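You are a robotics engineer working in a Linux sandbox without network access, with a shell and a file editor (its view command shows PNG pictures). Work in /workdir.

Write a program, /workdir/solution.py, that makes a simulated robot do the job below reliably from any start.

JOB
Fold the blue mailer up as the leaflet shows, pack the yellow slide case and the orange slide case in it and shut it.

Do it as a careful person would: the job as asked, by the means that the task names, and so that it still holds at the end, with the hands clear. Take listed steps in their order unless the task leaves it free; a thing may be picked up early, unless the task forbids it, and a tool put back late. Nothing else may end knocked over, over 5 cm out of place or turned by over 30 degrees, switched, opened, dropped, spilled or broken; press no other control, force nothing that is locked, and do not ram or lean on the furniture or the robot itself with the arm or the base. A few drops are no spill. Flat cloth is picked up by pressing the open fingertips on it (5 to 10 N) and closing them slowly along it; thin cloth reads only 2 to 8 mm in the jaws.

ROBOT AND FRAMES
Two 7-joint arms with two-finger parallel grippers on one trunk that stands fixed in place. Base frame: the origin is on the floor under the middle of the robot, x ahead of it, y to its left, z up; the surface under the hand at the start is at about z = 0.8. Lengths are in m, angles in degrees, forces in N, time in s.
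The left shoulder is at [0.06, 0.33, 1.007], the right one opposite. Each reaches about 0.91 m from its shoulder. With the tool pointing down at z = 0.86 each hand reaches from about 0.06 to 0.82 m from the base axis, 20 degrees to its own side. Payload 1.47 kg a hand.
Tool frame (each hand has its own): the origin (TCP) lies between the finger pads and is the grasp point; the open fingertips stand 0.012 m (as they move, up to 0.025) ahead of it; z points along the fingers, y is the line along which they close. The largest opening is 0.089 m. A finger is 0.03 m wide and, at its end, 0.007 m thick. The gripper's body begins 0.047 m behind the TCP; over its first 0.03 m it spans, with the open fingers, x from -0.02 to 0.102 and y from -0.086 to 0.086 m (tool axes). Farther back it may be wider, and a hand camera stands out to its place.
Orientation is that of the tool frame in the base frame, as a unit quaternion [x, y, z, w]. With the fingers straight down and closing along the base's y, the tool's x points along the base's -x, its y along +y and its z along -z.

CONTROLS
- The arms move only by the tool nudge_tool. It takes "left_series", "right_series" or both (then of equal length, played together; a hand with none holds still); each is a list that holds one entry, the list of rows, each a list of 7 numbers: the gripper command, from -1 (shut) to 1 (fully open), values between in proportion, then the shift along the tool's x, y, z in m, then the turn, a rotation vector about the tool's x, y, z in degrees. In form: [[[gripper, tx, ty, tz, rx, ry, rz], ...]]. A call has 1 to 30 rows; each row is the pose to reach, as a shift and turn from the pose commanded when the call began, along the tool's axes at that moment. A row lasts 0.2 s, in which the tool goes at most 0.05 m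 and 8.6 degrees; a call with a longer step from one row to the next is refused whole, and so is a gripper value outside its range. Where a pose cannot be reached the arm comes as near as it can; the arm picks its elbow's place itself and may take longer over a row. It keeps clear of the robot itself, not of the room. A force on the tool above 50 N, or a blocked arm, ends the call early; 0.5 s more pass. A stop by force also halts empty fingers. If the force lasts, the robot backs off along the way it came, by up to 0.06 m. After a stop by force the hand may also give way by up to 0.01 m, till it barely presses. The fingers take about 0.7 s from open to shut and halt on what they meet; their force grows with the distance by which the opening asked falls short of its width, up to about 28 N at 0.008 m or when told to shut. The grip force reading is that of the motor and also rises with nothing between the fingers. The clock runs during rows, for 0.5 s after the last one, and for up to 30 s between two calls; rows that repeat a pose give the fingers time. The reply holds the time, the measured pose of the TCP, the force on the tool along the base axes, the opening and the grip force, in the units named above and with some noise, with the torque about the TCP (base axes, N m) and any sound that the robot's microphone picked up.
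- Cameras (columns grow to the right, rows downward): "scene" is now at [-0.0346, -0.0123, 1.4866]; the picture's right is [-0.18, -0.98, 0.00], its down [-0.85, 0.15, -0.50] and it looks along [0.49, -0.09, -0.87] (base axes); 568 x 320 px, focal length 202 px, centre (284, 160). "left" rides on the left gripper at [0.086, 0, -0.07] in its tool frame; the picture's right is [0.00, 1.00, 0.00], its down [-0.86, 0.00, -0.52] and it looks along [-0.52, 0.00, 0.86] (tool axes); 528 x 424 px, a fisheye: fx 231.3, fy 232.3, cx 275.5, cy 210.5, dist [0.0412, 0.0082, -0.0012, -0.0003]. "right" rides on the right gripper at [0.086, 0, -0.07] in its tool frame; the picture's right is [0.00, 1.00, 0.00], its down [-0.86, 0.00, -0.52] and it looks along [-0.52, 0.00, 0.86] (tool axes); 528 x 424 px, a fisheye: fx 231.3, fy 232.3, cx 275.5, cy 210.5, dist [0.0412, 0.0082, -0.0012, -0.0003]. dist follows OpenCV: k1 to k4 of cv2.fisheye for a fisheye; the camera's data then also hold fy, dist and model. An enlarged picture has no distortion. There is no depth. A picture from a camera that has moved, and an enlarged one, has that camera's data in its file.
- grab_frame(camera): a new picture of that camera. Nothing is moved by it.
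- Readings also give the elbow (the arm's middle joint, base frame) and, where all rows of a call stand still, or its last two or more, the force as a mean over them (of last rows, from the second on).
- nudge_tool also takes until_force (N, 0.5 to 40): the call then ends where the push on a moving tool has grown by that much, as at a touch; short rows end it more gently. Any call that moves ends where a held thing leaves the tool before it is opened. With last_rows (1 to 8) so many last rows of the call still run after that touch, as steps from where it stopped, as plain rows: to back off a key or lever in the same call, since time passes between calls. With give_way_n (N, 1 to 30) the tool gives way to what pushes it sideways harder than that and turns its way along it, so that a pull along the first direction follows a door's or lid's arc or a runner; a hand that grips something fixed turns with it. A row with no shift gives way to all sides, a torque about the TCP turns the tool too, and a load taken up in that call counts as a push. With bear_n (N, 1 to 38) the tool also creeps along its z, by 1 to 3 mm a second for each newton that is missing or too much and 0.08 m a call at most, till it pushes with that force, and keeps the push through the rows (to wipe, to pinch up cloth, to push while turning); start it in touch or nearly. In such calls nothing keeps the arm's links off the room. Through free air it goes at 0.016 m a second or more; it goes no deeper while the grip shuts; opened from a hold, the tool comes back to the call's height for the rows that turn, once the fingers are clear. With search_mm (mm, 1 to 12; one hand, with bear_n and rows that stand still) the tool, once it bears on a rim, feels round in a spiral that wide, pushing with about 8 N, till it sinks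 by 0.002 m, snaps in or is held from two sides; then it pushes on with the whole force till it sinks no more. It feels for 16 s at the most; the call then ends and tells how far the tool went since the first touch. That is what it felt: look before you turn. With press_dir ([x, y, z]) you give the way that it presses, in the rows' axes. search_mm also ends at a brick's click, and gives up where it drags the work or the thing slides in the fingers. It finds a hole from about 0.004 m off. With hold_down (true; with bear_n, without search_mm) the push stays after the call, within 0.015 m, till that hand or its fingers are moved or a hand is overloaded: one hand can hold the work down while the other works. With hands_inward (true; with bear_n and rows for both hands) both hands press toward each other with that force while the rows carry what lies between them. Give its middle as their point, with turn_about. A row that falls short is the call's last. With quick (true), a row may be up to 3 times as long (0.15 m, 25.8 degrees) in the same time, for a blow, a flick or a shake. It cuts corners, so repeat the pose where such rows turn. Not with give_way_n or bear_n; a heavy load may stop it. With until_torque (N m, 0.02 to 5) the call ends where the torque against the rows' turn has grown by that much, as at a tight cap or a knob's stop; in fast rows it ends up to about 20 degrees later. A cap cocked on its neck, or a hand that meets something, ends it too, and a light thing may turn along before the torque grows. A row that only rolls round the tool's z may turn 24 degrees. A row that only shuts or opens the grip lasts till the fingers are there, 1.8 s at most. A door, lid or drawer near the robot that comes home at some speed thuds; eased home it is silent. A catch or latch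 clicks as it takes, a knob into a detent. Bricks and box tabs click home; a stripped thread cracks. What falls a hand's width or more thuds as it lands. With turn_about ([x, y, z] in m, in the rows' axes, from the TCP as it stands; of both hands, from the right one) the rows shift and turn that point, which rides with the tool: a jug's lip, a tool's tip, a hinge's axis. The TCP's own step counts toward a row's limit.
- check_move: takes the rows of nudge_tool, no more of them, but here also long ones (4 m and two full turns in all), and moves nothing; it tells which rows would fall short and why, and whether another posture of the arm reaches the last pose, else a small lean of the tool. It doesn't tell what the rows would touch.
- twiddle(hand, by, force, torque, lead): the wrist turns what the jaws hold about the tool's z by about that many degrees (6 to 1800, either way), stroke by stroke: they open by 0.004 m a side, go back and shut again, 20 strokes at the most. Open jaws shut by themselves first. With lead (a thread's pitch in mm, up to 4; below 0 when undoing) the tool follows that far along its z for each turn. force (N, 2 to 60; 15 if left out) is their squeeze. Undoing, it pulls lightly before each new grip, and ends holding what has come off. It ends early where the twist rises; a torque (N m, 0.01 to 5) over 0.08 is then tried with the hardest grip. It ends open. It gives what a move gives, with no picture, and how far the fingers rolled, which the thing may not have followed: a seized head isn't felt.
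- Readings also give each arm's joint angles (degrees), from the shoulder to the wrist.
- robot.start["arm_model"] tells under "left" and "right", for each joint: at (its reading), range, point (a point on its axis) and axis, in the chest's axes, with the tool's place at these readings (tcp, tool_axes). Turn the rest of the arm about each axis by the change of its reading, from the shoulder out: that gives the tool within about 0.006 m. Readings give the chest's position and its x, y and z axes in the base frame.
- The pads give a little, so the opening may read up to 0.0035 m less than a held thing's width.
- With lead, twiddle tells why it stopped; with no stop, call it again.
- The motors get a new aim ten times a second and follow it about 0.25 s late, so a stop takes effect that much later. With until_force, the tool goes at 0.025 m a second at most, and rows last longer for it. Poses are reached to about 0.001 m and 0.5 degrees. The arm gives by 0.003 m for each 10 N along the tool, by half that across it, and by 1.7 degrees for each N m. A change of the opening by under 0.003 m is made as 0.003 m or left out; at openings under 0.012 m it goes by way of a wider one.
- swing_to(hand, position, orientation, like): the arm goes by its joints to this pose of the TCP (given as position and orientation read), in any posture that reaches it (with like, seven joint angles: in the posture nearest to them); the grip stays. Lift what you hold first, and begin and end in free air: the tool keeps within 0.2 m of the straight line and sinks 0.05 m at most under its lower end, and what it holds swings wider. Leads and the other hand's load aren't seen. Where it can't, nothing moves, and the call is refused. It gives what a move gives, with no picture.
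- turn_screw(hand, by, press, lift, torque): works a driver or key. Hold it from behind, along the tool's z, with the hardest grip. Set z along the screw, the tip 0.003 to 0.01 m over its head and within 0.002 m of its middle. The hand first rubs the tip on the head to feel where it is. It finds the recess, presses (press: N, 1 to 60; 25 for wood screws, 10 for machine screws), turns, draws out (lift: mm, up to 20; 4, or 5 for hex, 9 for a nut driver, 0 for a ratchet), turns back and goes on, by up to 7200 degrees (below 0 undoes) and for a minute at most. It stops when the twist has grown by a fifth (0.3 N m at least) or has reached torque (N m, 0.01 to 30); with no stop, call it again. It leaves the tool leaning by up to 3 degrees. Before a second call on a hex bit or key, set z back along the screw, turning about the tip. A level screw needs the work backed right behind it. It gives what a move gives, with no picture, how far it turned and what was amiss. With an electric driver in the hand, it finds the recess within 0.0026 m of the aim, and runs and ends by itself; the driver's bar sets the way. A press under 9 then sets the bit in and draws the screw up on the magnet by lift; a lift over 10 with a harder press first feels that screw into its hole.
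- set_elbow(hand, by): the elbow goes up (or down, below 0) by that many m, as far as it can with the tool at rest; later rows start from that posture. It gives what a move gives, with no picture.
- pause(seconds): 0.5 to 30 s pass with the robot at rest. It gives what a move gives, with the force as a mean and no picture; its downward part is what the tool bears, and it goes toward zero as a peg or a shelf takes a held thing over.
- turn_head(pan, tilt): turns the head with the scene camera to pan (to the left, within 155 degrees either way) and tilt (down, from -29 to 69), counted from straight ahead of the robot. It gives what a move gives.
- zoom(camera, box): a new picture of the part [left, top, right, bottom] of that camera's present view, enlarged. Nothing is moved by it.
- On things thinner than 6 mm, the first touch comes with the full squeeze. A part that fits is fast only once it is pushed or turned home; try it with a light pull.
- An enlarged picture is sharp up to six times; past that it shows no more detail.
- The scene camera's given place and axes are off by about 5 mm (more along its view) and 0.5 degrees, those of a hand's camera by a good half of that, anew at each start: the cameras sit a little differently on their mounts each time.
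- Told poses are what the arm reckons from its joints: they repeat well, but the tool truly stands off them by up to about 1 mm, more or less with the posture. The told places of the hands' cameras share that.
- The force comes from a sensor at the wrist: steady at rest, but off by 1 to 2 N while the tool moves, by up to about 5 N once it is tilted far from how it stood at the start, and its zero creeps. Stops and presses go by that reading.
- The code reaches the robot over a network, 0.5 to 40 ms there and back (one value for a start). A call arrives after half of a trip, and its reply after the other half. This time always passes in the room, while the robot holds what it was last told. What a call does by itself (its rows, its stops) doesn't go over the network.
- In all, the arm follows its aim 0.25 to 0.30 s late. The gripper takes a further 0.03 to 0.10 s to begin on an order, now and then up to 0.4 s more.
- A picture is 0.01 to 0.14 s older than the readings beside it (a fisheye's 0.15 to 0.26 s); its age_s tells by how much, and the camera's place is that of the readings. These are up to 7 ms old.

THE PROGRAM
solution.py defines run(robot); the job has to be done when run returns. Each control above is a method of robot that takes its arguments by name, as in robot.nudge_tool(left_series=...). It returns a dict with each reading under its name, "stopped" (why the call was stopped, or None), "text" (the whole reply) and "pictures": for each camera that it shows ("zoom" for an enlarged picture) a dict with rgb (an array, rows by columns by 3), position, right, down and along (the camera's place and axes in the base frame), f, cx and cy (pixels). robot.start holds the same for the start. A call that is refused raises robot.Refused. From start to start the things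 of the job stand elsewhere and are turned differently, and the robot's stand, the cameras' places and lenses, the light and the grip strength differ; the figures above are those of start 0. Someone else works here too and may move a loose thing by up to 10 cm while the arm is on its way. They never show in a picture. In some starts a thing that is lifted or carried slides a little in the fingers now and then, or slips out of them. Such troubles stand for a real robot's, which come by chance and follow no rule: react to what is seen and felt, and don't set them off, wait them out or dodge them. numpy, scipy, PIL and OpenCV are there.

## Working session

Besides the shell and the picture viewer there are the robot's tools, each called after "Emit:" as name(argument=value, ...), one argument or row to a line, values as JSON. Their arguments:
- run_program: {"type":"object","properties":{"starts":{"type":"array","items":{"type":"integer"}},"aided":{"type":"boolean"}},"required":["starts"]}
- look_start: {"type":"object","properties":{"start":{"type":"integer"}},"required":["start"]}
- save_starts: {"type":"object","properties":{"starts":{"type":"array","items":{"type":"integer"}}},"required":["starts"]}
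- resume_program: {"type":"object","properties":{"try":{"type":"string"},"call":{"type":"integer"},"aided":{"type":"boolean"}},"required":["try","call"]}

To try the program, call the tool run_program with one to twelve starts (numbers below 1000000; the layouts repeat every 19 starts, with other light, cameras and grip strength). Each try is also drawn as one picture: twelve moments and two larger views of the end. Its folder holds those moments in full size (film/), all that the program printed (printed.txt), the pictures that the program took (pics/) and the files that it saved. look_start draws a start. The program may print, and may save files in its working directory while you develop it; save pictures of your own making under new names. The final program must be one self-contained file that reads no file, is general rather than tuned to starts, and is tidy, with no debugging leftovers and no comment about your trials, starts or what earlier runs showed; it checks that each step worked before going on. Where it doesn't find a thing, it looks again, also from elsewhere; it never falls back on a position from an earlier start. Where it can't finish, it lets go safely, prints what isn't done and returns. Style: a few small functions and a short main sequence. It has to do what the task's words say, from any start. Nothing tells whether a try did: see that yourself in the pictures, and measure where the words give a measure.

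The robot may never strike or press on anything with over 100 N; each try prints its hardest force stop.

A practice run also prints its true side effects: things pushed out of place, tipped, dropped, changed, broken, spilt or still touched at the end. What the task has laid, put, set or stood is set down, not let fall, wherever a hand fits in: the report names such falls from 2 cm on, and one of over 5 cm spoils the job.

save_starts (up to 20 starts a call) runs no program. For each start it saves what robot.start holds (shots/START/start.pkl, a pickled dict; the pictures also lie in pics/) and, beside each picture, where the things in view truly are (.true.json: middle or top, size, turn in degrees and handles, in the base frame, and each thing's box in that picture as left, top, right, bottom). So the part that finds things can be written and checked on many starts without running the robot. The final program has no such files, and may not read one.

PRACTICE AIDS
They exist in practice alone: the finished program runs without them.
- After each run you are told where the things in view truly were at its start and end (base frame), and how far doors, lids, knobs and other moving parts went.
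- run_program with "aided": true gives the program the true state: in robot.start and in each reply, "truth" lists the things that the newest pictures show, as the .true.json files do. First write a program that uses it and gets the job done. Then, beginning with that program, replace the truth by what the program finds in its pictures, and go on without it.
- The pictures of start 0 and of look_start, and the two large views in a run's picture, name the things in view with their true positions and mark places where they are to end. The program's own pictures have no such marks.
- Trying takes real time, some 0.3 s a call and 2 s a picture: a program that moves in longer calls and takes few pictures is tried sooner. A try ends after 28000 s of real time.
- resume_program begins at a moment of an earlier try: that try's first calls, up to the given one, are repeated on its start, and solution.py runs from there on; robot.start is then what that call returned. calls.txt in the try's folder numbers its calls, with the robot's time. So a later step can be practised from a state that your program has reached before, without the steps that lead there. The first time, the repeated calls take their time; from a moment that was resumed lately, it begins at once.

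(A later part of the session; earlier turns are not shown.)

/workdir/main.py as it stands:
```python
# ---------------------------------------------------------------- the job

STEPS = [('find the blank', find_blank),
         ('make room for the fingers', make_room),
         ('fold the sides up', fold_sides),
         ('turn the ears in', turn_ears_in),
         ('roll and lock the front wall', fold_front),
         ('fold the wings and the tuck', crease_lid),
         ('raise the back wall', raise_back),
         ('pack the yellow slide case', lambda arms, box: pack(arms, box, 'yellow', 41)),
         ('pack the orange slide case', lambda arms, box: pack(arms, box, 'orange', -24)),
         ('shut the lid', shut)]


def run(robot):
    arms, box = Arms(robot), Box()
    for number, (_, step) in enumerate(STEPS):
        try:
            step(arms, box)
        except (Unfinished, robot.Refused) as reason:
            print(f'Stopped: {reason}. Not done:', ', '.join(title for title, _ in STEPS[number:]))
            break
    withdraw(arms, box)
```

```bash
cd /workdir && cmp solution.py old/final_058.py && wc -l solution.py core.py vision.py steps.py main.py && ls runs/058_start190 && cat runs/058_start190/printed.txt
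```

```text
  939 solution.py
  164 core.py
  240 vision.py
  506 steps.py
   23 main.py
 1872 total
calls.txt
film
film.png
pics
printed.txt
solution.py
Stopped: the orange slide case does not lie flat in the mailer. Not done: pack the orange slide case, shut the lid
```

```bash
cd /workdir && cat core.py
```

```text
"""Folds the blue mailer, packs the two slide cases in it and shuts it. Lengths in mm, angles in degrees.

The mailer's frame has its origin under the middle of the base, y toward the lid and x away from the robot.
A hand's pose is the array (x, y, z of the TCP, yaw, lean vector, finger gap).
"""
import re

import cv2
import numpy as np
from scipy.optimize import least_squares
from scipy.spatial.transform import Rotation as Rot

X, Y, Z = np.eye(3)
OTHER = {'left': 'right', 'right': 'left'}
SIDE = {'left': 1, 'right': -1}
TRAVEL_HEIGHT = 135
ENOUGH_EDGE_POINTS = 38


class Unfinished(Exception):
    pass


# ---------------------------------------------------------------- arms

def turn(axis, degrees):
    return Rot.from_rotvec(np.radians(degrees) * np.asarray(axis, float))


def wrap(degrees, period=360):
    return (degrees + period / 2) % period - period / 2


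def swing(flat, up, angle):
    """A panel's direction and its outer normal at a fold angle."""
    c, s = np.cos(np.radians(angle)), np.sin(np.radians(angle))
    return flat * c + up * s, flat * s - up * c


def attitude(yaw, lean):
    """Fingers down, turned by yaw, with the wrist leant toward the vector lean."""
    return turn(np.cross(Z, lean), 1) * turn(Z, yaw) * turn(Y, 180)


def tip_length(gap):
    return np.sqrt(55.0 ** 2 - (gap / 2 - 8) ** 2) - 29.4


def pose(point, yaw, lean, gap, pad=None):
    """Hand pose with the fingertips' middle at point, or the inner face of the finger on the side pad."""
    hand = attitude(yaw, lean)
    tcp = point - tip_length(gap) * hand.apply(Z)
    if pad is not None:
        tcp = tcp - gap / 2 * np.sign(hand.apply(Y) @ pad) * hand.apply(Y)
    return np.r_[tcp, yaw, lean, gap]


def shifted(hand_pose, by):
    return hand_pose + np.r_[by, np.zeros(5)]


class Arms:
    """Keeps the poses that the hands were last told, and turns waypoints into rows."""

    def __init__(self, robot):
        self.robot, self.reply, self.clicks, self.bearing = robot, robot.start, 0, {}
        self.mount = {camera: np.zeros(6) for camera in ('left', 'right', 'scene')}
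        self.cast = {camera: np.ones(3) for camera in self.mount}
        self.zero = {hand: np.zeros(3) for hand in OTHER}
        self.aim = {hand: np.r_[np.zeros(7), self.gap(hand)] for hand in OTHER}
        self.aim = {hand: self.measured(hand) for hand in OTHER}

    def position(self, hand):
        return 1000 * np.array(self.reply[hand + '_position'])

    def gap(self, hand):
        return 1000 * self.reply[hand + '_finger_gap']

    def force(self, hand):
        return self.reply[hand + '_force'] - self.zero[hand]

    def measured(self, hand):
        reached, aim = Rot.from_quat(self.reply[hand + '_orientation']), self.aim[hand]
        up = -reached.apply(Z)
        lean = np.r_[up[:2], 0] * np.degrees(1 / np.sinc(np.arccos(min(up[2], 1)) / np.pi))
        yaw = -(attitude(0, lean).inv() * reached).as_rotvec(degrees=True)[2]
        return np.r_[self.position(hand), aim[3] + wrap(yaw - aim[3]), lean, aim[7]]

    def rows(self, hand, poses):
        start = self.aim[hand]
        back = attitude(start[3], start[4:7]).inv()
        return [np.r_[np.clip(p[7] / 44.5 - 1, -1, 1), back.apply(p[:3] - start[:3]) / 1000,
                      (back * attitude(p[3], p[4:7])).as_rotvec(degrees=True)].tolist() for p in poses]

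    def plan(self, ways, step):
        """Equally many poses for each hand, at most step apart, through the waypoints."""
        now, path = self.aim, {hand: [] for hand in ways}
        for i in range(max(map(len, ways.values()))):
            goal = {hand: way[min(i, len(way) - 1)] for hand, way in ways.items()}
            size = max(max(np.linalg.norm(c[:3]) / step, (abs(c[3]) + np.linalg.norm(c[4:7])) / 8.4)
                       for c in (goal[hand] - now[hand] for hand in ways))
            for hand in ways:
                path[hand] += list(np.linspace(now[hand], goal[hand], int(size) + 2)[1:])
            now = goal
        return path

    def move(self, ways, step=40, rest=0, **options):
        """Leads the hands through their waypoints, and tells whether nothing stopped them."""
        path = {hand: poses + poses[-1:] * rest for hand, poses in self.plan(ways, step).items()}
        while any(path.values()):
            part = {hand: poses[:30] for hand, poses in path.items()}
            self.reply = self.robot.nudge_tool(**{h + '_series': [self.rows(h, p)] for h, p in part.items()}, **options)
            self.clicks += ' '.join(re.findall('heard:.*', self.reply['text'])).count('click')
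            stop = self.reply['stopped']
            row = int((re.findall(r'row (\d+)', stop) or [1])[0]) if stop else 30
            self.aim.update({hand: poses[:row][-1] for hand, poses in part.items()})
            path = {hand: poses[row:] or poses[-1:] * bool(stop) for hand, poses in path.items()}
            if stop:  # A stop makes both hands' measured poses their aims, so a holding hand must press anew.
                idle = {hand: [self.aim[hand]] for hand in OTHER if hand not in path}
                self.aim = {hand: self.measured(hand) for hand in OTHER}
                if 'left the tool' not in stop:
                    return False
                path = self.plan({**idle, **path}, step)
        return True

    def raise_elbow(self, hand, goal):
        """Swings the arm to goal with the elbow on top, if it has drifted to where the shoulder's range runs out."""
        first, _, third, elbow, _, wrist, roll = self.reply[hand + '_joint angles']
        if abs(third) > 30:
            self.reply = self.robot.swing_to(hand=hand, position=(goal[:3] / 1000).tolist(),
                                             orientation=attitude(goal[3], goal[4:7]).as_quat().tolist(),
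                                             like=[first + third, 0, 0, elbow, 0, wrist, roll])

    def shift(self, hand, by, step=3, **options):
        return self.move({hand: [shifted(self.aim[hand], by)]}, step, **options)

    def press(self, hand, force):
        """Bears down with the force, and keeps the push straight."""
        self.bearing = {hand: force}
        for _ in range(9):
            excess = self.force(hand) - force * Z
            if np.linalg.norm(excess) < 3:
                break
            self.shift(hand, 0.27 * excess)
        if self.force(hand)[2] < force / 2:
            raise Unfinished('the holding hand does not bear on the mailer')

    def keep_hold(self):
        for hand, force in self.bearing.items():
            if self.force(hand)[2] < force / 2:
                self.press(hand, force)

    def ease_off(self, hand):
        self.bearing = {}
        self.move({hand: [shifted(self.measured(hand), 8 * Z)]}, 5)

    def settle(self, hand, limit):
        """Makes up for the arm's give, with no more force than limit."""
        goal = self.aim[hand][:3]
        for _ in range(5):
            short = goal - self.position(hand)
            if np.linalg.norm(short) < 1.2 or np.linalg.norm(self.force(hand)) > limit:
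                break
            self.shift(hand, short * min(1, 3.5 / np.linalg.norm(short)))
```

```bash
cd /workdir && cat vision.py
```

```text
# ---------------------------------------------------------------- shapes

def mirrored(half):
    return half + [(-x, y) for x, y in half[::-1]]


# Panels of the blank: parent, direction away from the crease, distance of the crease, outline.
PANELS = {
    'base': (None, X, 0, mirrored([(76.5, -76.5), (76.5, 76.5)])),
    'front wall': ('base', -Y, 76.5, mirrored([(78, -121.5), (78, -76.5)])),
    'wall top': ('front wall', -Y, 121.5, mirrored([(74, -128), (74, -121.5)])),
    'inner wall': ('wall top', -Y, 128, mirrored([(71, -172), (74, -128)])),
    'back wall': ('base', Y, 76.5, mirrored([(76.5, 76.5), (76.5, 122)])),
    'lid': ('back wall', Y, 122, mirrored([(72, 122), (72, 264.5)])),
    'tuck': ('lid', Y, 264.5, mirrored([(67, 264.5), (55, 301)]))}
ENDS = {'near': -1, 'far': 1}
PANELS.update({
    f'{end} {part}': (parent, flat, crease, [(sign * x, y) for x, y in corners[::sign]])
    for end, sign in ENDS.items() for part, parent, flat, crease, corners in (
        ('side', 'base', sign * X, 76.5, [(76.5, -74), (121.5, -74), (121.5, 74), (76.5, 74)]),
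        ('back ear', end + ' side', Y, 74, [(80, 74), (120, 74), (120, 105), (110, 125.5), (80, 125.5)]),
        ('front ear', end + ' side', -Y, 73.5, [(80, -132), (110, -132), (120, -113), (120, -73.5), (80, -73.5)]),
        ('wing', 'lid', sign * X, 72, [(72, 129), (88, 138), (101, 152), (108.5, 168), (108.5, 243), (72, 257)]))})
CASE = np.array([103, 54, 17])


def mailer_faces(place, angles):
    """Both faces of every panel, each anticlockwise seen from outside; place is x, y, z, yaw."""
    frames, faces = {None: (turn(Z, place[3]).as_matrix(), place[:3] + 1.5 * Z)}, []
    for name, (parent, flat, crease, corners) in PANELS.items():
        axes, origin = frames[parent]
        fold = cv2.Rodrigues(np.radians(angles.get(name, 0)) * np.array([flat[1], -flat[0], 0]))[0]
        axes, origin = frames[name] = axes @ fold, origin + axes @ (flat - fold @ flat) * crease
        middle = origin + np.array(corners) @ axes.T[:2]
        faces += [middle + 1.5 * axes[:, 2], middle[::-1] - 1.5 * axes[:, 2]]
    return faces


def case_faces(case):
    """The faces of a slide case, given as x, y, z, yaw and the x and y of its lean."""
    top = np.array([(1, 1, 1), (-1, 1, 1), (-1, -1, 1), (1, -1, 1)]) / 2
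    cube = [np.roll(face, axis, 1) for face in (top, top[::-1] - Z) for axis in range(3)]
    return list(attitude(case[3], np.r_[case[4:], 0]).apply(np.vstack(cube) * CASE).reshape(6, 4, 3) + case[:3])


class Box:
    """What is known of the mailer: its place and the angles of its creases."""

    def __init__(self):
        self.place, self.angles = np.array([400, 0, 815.0, 0]), dict.fromkeys(list(PANELS)[1:], 0.0)

    def way(self, vector):
        return turn(Z, self.place[3]).apply(vector)

    def at(self, points):
        return self.place[:3] + self.way(points)

    def local(self, points):
        return turn(Z, -self.place[3]).apply(points - self.place[:3])

    def pose(self, point, yaw, lean=0 * Z, gap=0, pad=None):
        return pose(self.at(point), yaw + self.place[3], self.way(lean), gap, None if pad is None else self.way(pad))


# ---------------------------------------------------------------- sight

def tint(rgb, cast, colour):
    """How strongly each pixel has the colour, whatever its brightness; from 0.25 on it counts."""
    rgb = cv2.GaussianBlur(rgb.astype(np.float32), (0, 0), 0.7)
    r, g, b = cv2.split(np.float32(rgb / cast))
    if colour == 'blue':
        return np.maximum(0, (b - r) / (b + r + 20))
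    red, green, bright = (r - g) / (r + g + 20), (g - b) / (g + b + 20), np.clip(r / 40 - 1.75, 0, 1)
    if colour == 'yellow':
        too_green, too_red = np.maximum(0, 0.07 - red) * (rgb[..., 0] < 240), np.maximum(0, red - 0.17)
        hue = 6 * green - 9 * red - 60 * too_green - 40 * too_red
    else:
        hue = 8 * red - 1.2 * green - 0.8 - 15 * np.maximum(0, 0.3 * red - green)
    return bright * np.maximum(0, hue)


class View:
    """One colour of a picture; mount is the shift and turn by which the camera is off its told place."""

    def __init__(self, picture, colour, mount, cast):
        self.picture, self.tint, self.mount = picture, tint(picture['rgb'], cast, colour), mount

    def camera(self):
        axes = np.array([self.picture[key] for key in ('right', 'down', 'along')])
        eye = 1000 * self.picture['position'] + self.mount[:3] @ axes
        return eye, cv2.Rodrigues(np.radians(self.mount[3:]))[0] @ axes

    def project(self, points):
        lens, (eye, axes) = self.picture, self.camera()
        seen = (points - eye) @ axes.T
        off = np.linalg.norm(seen[..., :2], axis=-1, keepdims=True) + 1e-9
        angle = np.minimum(np.arctan2(off, seen[..., 2:]), 1.55)
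        radius = angle * np.polyval([*lens['dist'][::-1], 1], angle ** 2) if 'dist' in lens else np.tan(angle)
        return seen[..., :2] / off * radius * (lens['f'], lens.get('fy', lens['f'])) + (lens['cx'], lens['cy']) - 0.5

    def read(self, pixels):
        return cv2.remap(self.tint, pixels.astype(np.float32), None, cv2.INTER_LINEAR)

    def cast(self, points):
        """The camera's colour cast, judged by points that are grey."""
        colours = cv2.remap(self.picture['rgb'], np.float32(self.project(points)[None]), None, cv2.INTER_LINEAR)[0]
        grey = np.median(colours[colours.min(1) > 30], axis=0)
        return grey / grey.mean()

    def share(self, points):
        return (self.read(self.project(points)[None]) > 0.25).mean()


def grid(ranges):
    return np.mgrid[ranges].reshape(3, -1).T


def look(arms, colour, cameras=OTHER):
    return [View(arms.robot.grab_frame(camera=c)['pictures'][c], colour, arms.mount[c], arms.cast[c]) for c in cameras]


def hidden(points, eye, faces):
    """Which of the points lie behind one of the faces."""
    covered, rays = np.zeros(len(points), bool), points - eye
    for face, normal in faces:
        share = (face[0] - eye) @ normal / (rays @ normal - 1e-9)
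        inward = np.cross(normal, np.roll(face, -1, 0) - face)
        within = (eye + share[:, None] * rays) @ inward.T > (face * inward).sum(1)
        covered |= within.all(1) & (share > 0) & (share < 0.995)
    return covered


def outline(view, faces):
    """Points along the visible edges: their blends of the corners, their pixels, and the way into their faces."""
    corners, eye = np.vstack(faces), view.camera()[0]
    unit, blends, facing, first = np.eye(len(corners)), [np.zeros((0, 2, len(corners)))], [], 0
    for face in faces:
        normal, ray = np.cross(face[1] - face[0], face[2] - face[1]), eye - face.mean(0)
        slant = normal @ ray / np.linalg.norm(normal) / np.linalg.norm(ray)
        if slant > 0:
            facing.append((face, normal))
        if not 0 < slant < 0.08:
            for a, b in zip(first + np.arange(len(face)), first + np.roll(np.arange(len(face)), -1)):
                shares = np.linspace(0, 1, int(np.linalg.norm(corners[b] - corners[a]) / 5) + 1)[1:-1]
                blends.append(unit[a] + (shares[:, None] + (0, 0.01))[..., None] * (unit[b] - unit[a]))
        first += len(face)
    blends = np.concatenate(blends)
    pixels, ahead = view.project(blends @ corners).transpose(1, 0, 2)
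    inward = (ahead - pixels)[:, ::-1] * (1, -1)
    inward /= np.linalg.norm(inward, axis=1, keepdims=True) + 1e-9
    shown = ~hidden(blends[:, 0] @ corners, eye, facing) & ((pixels > 5) & (pixels + 5 < view.tint.shape[::-1])).all(1)
    return blends[shown, 0], pixels[shown], inward[shown]


def edges(view, faces, reach):
    """The outline, moved to where the colour begins within reach pixels of it."""
    blends, pixels, inward = outline(view, faces)
    if not len(pixels):
        return blends, pixels, inward
    steps = np.arange(-reach, reach + 0.1, 0.5)
    inner, outer = (view.read(pixels[:, None] + (steps[:, None] + off) * inward[:, None]) for off in (1.5, -1.5))
    rise = np.maximum(inner - outer, 0) * (inner > 0.25)
    best = steps[np.argmax(rise * (1 - 0.4 * abs(steps) / reach), axis=1)]
    near = rise ** 4 * (abs(steps - best[:, None]) <= 1.5) + 1e-12
    found = (near.max(1) > 0.12 ** 4) & (abs(best) < reach)
    return blends[found], (pixels + (near @ steps / near.sum(1))[:, None] * inward)[found], inward[found]


def agreement(views, faces):
    """How long a stretch of the colour's edges the outline lies on, in steps of 8 pixels."""
    return sum(len(np.unique(edges(view, faces, 2)[1] // 8, axis=0)) for view in views)


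def fit(views, shape, guess, spread, reaches=(10, 6, 4, 3)):
    """The values, within about spread of guess, at which the faces shape(values) match the views."""
    def values(change):
        return guess + change @ np.diag(spread)[spread > 0]

    def misses(change):
        corners = np.vstack(shape(values(change)))
        off = np.concatenate([((view.project(blends @ corners) - pixels) * inward).sum(1)
                              for view, (blends, pixels, inward) in zip(views, found)])
        return np.r_[np.sign(off) * reach / 5 * np.sqrt(np.log1p((5 * off / reach) ** 2)), change]
    change = np.zeros((spread > 0).sum())
    for reach in reaches:
        faces = shape(values(change))
        found = [edges(view, faces, reach) for view in views]
        change = least_squares(misses, change, max_nfev=8).x
    return values(change)


def search(views, faces, height, yaws):
    """Scans the table for the footprint of the faces; gives x, y, z, yaw and the share that has the colour."""
    table = np.stack(np.mgrid[100:850:4, -700:800:4, height:height + 1:2], -1)[:, :, 0]
    plan = np.max([view.read(view.project(table)) for view in views], 0)
    plan = cv2.morphologyEx(np.clip(4 * plan - 0.4, 0, 1), cv2.MORPH_CLOSE, np.ones((11, 11)))
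    half, best = int(abs(np.vstack(faces)).max() / 3) + 5, (-np.inf,)
    for yaw in yaws:
        stamp = np.zeros((2 * half + 1,) * 2, np.float32)
        for face in faces:
            cv2.fillConvexPoly(stamp, np.rint(turn(Z, yaw).apply(face)[:, 1::-1] / 4 + half).astype(np.int32), 1)
        score = cv2.filter2D(plan, -1, (2 * stamp - cv2.dilate(stamp, np.ones((7, 7)))) / stamp.sum())
        best = max(best, (score.max(), *table.reshape(-1, 3)[score.argmax()], yaw))
    return np.array(best[1:], float), best[0]


def best_shift(view, faces):
    """The level shift that lays the outline best on the colour's edges, and how well it does."""
    blends, _, inward = outline(view, faces)
    shifts = grid(np.s_[-110:111:5, -110:111:5, 0:1])
    pixels = view.project(blends @ np.vstack(faces) + shifts[:, None])
    score = np.clip(view.read(pixels + 3 * inward) - view.read(pixels - 3 * inward), 0, 0.3).sum(1)
    return score.max(), shifts[score.argmax()].tolist()


def survey(box, views, *creases):
    """Measures the mailer's place and the named creases' angles; tells whether the views show the mailer."""
    def shape(values):
        return mailer_faces(values[:4], dict(zip(box.angles, values[4:])))

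    def score(values):
        return agreement(views, shape(values)) / len(views)

    def refined(values, slide, reaches):
        play = [8 if name in creases else 0.7 * (angle > 20) for name, angle in box.angles.items()]
        return fit(views, shape, values, np.r_[slide, slide, 0, slide / 4, play], reaches)
    angles = list(box.angles.values())
    (_, shift), yaw = max((best_shift(views[0], mailer_faces(box.place + (0, 0, 0, yaw), box.angles)), yaw)
                          for yaw in range(-20, 21, 4))
    kept, moved = (refined(np.r_[box.place + by, angles], 5, (10, 6, 4)) for by in (0, np.r_[shift, yaw]))
    values = moved if score(moved) > 1.2 * score(kept) else kept
    for name in creases:
        index = 4 + list(box.angles).index(name)
        trials = [np.r_[values[:index], angle, values[index + 1:]] for angle in range(-18, 121, 3)]
        values = max([values] + trials, key=lambda trial: score(trial) - abs(trial[index] - box.angles[name]) / 6)
    values = refined(values, 2, (6, 3))
    if score(values) < ENOUGH_EDGE_POINTS:
        return False
    box.place, box.angles = values[:4], dict(zip(box.angles, values[4:]))
    return True
```

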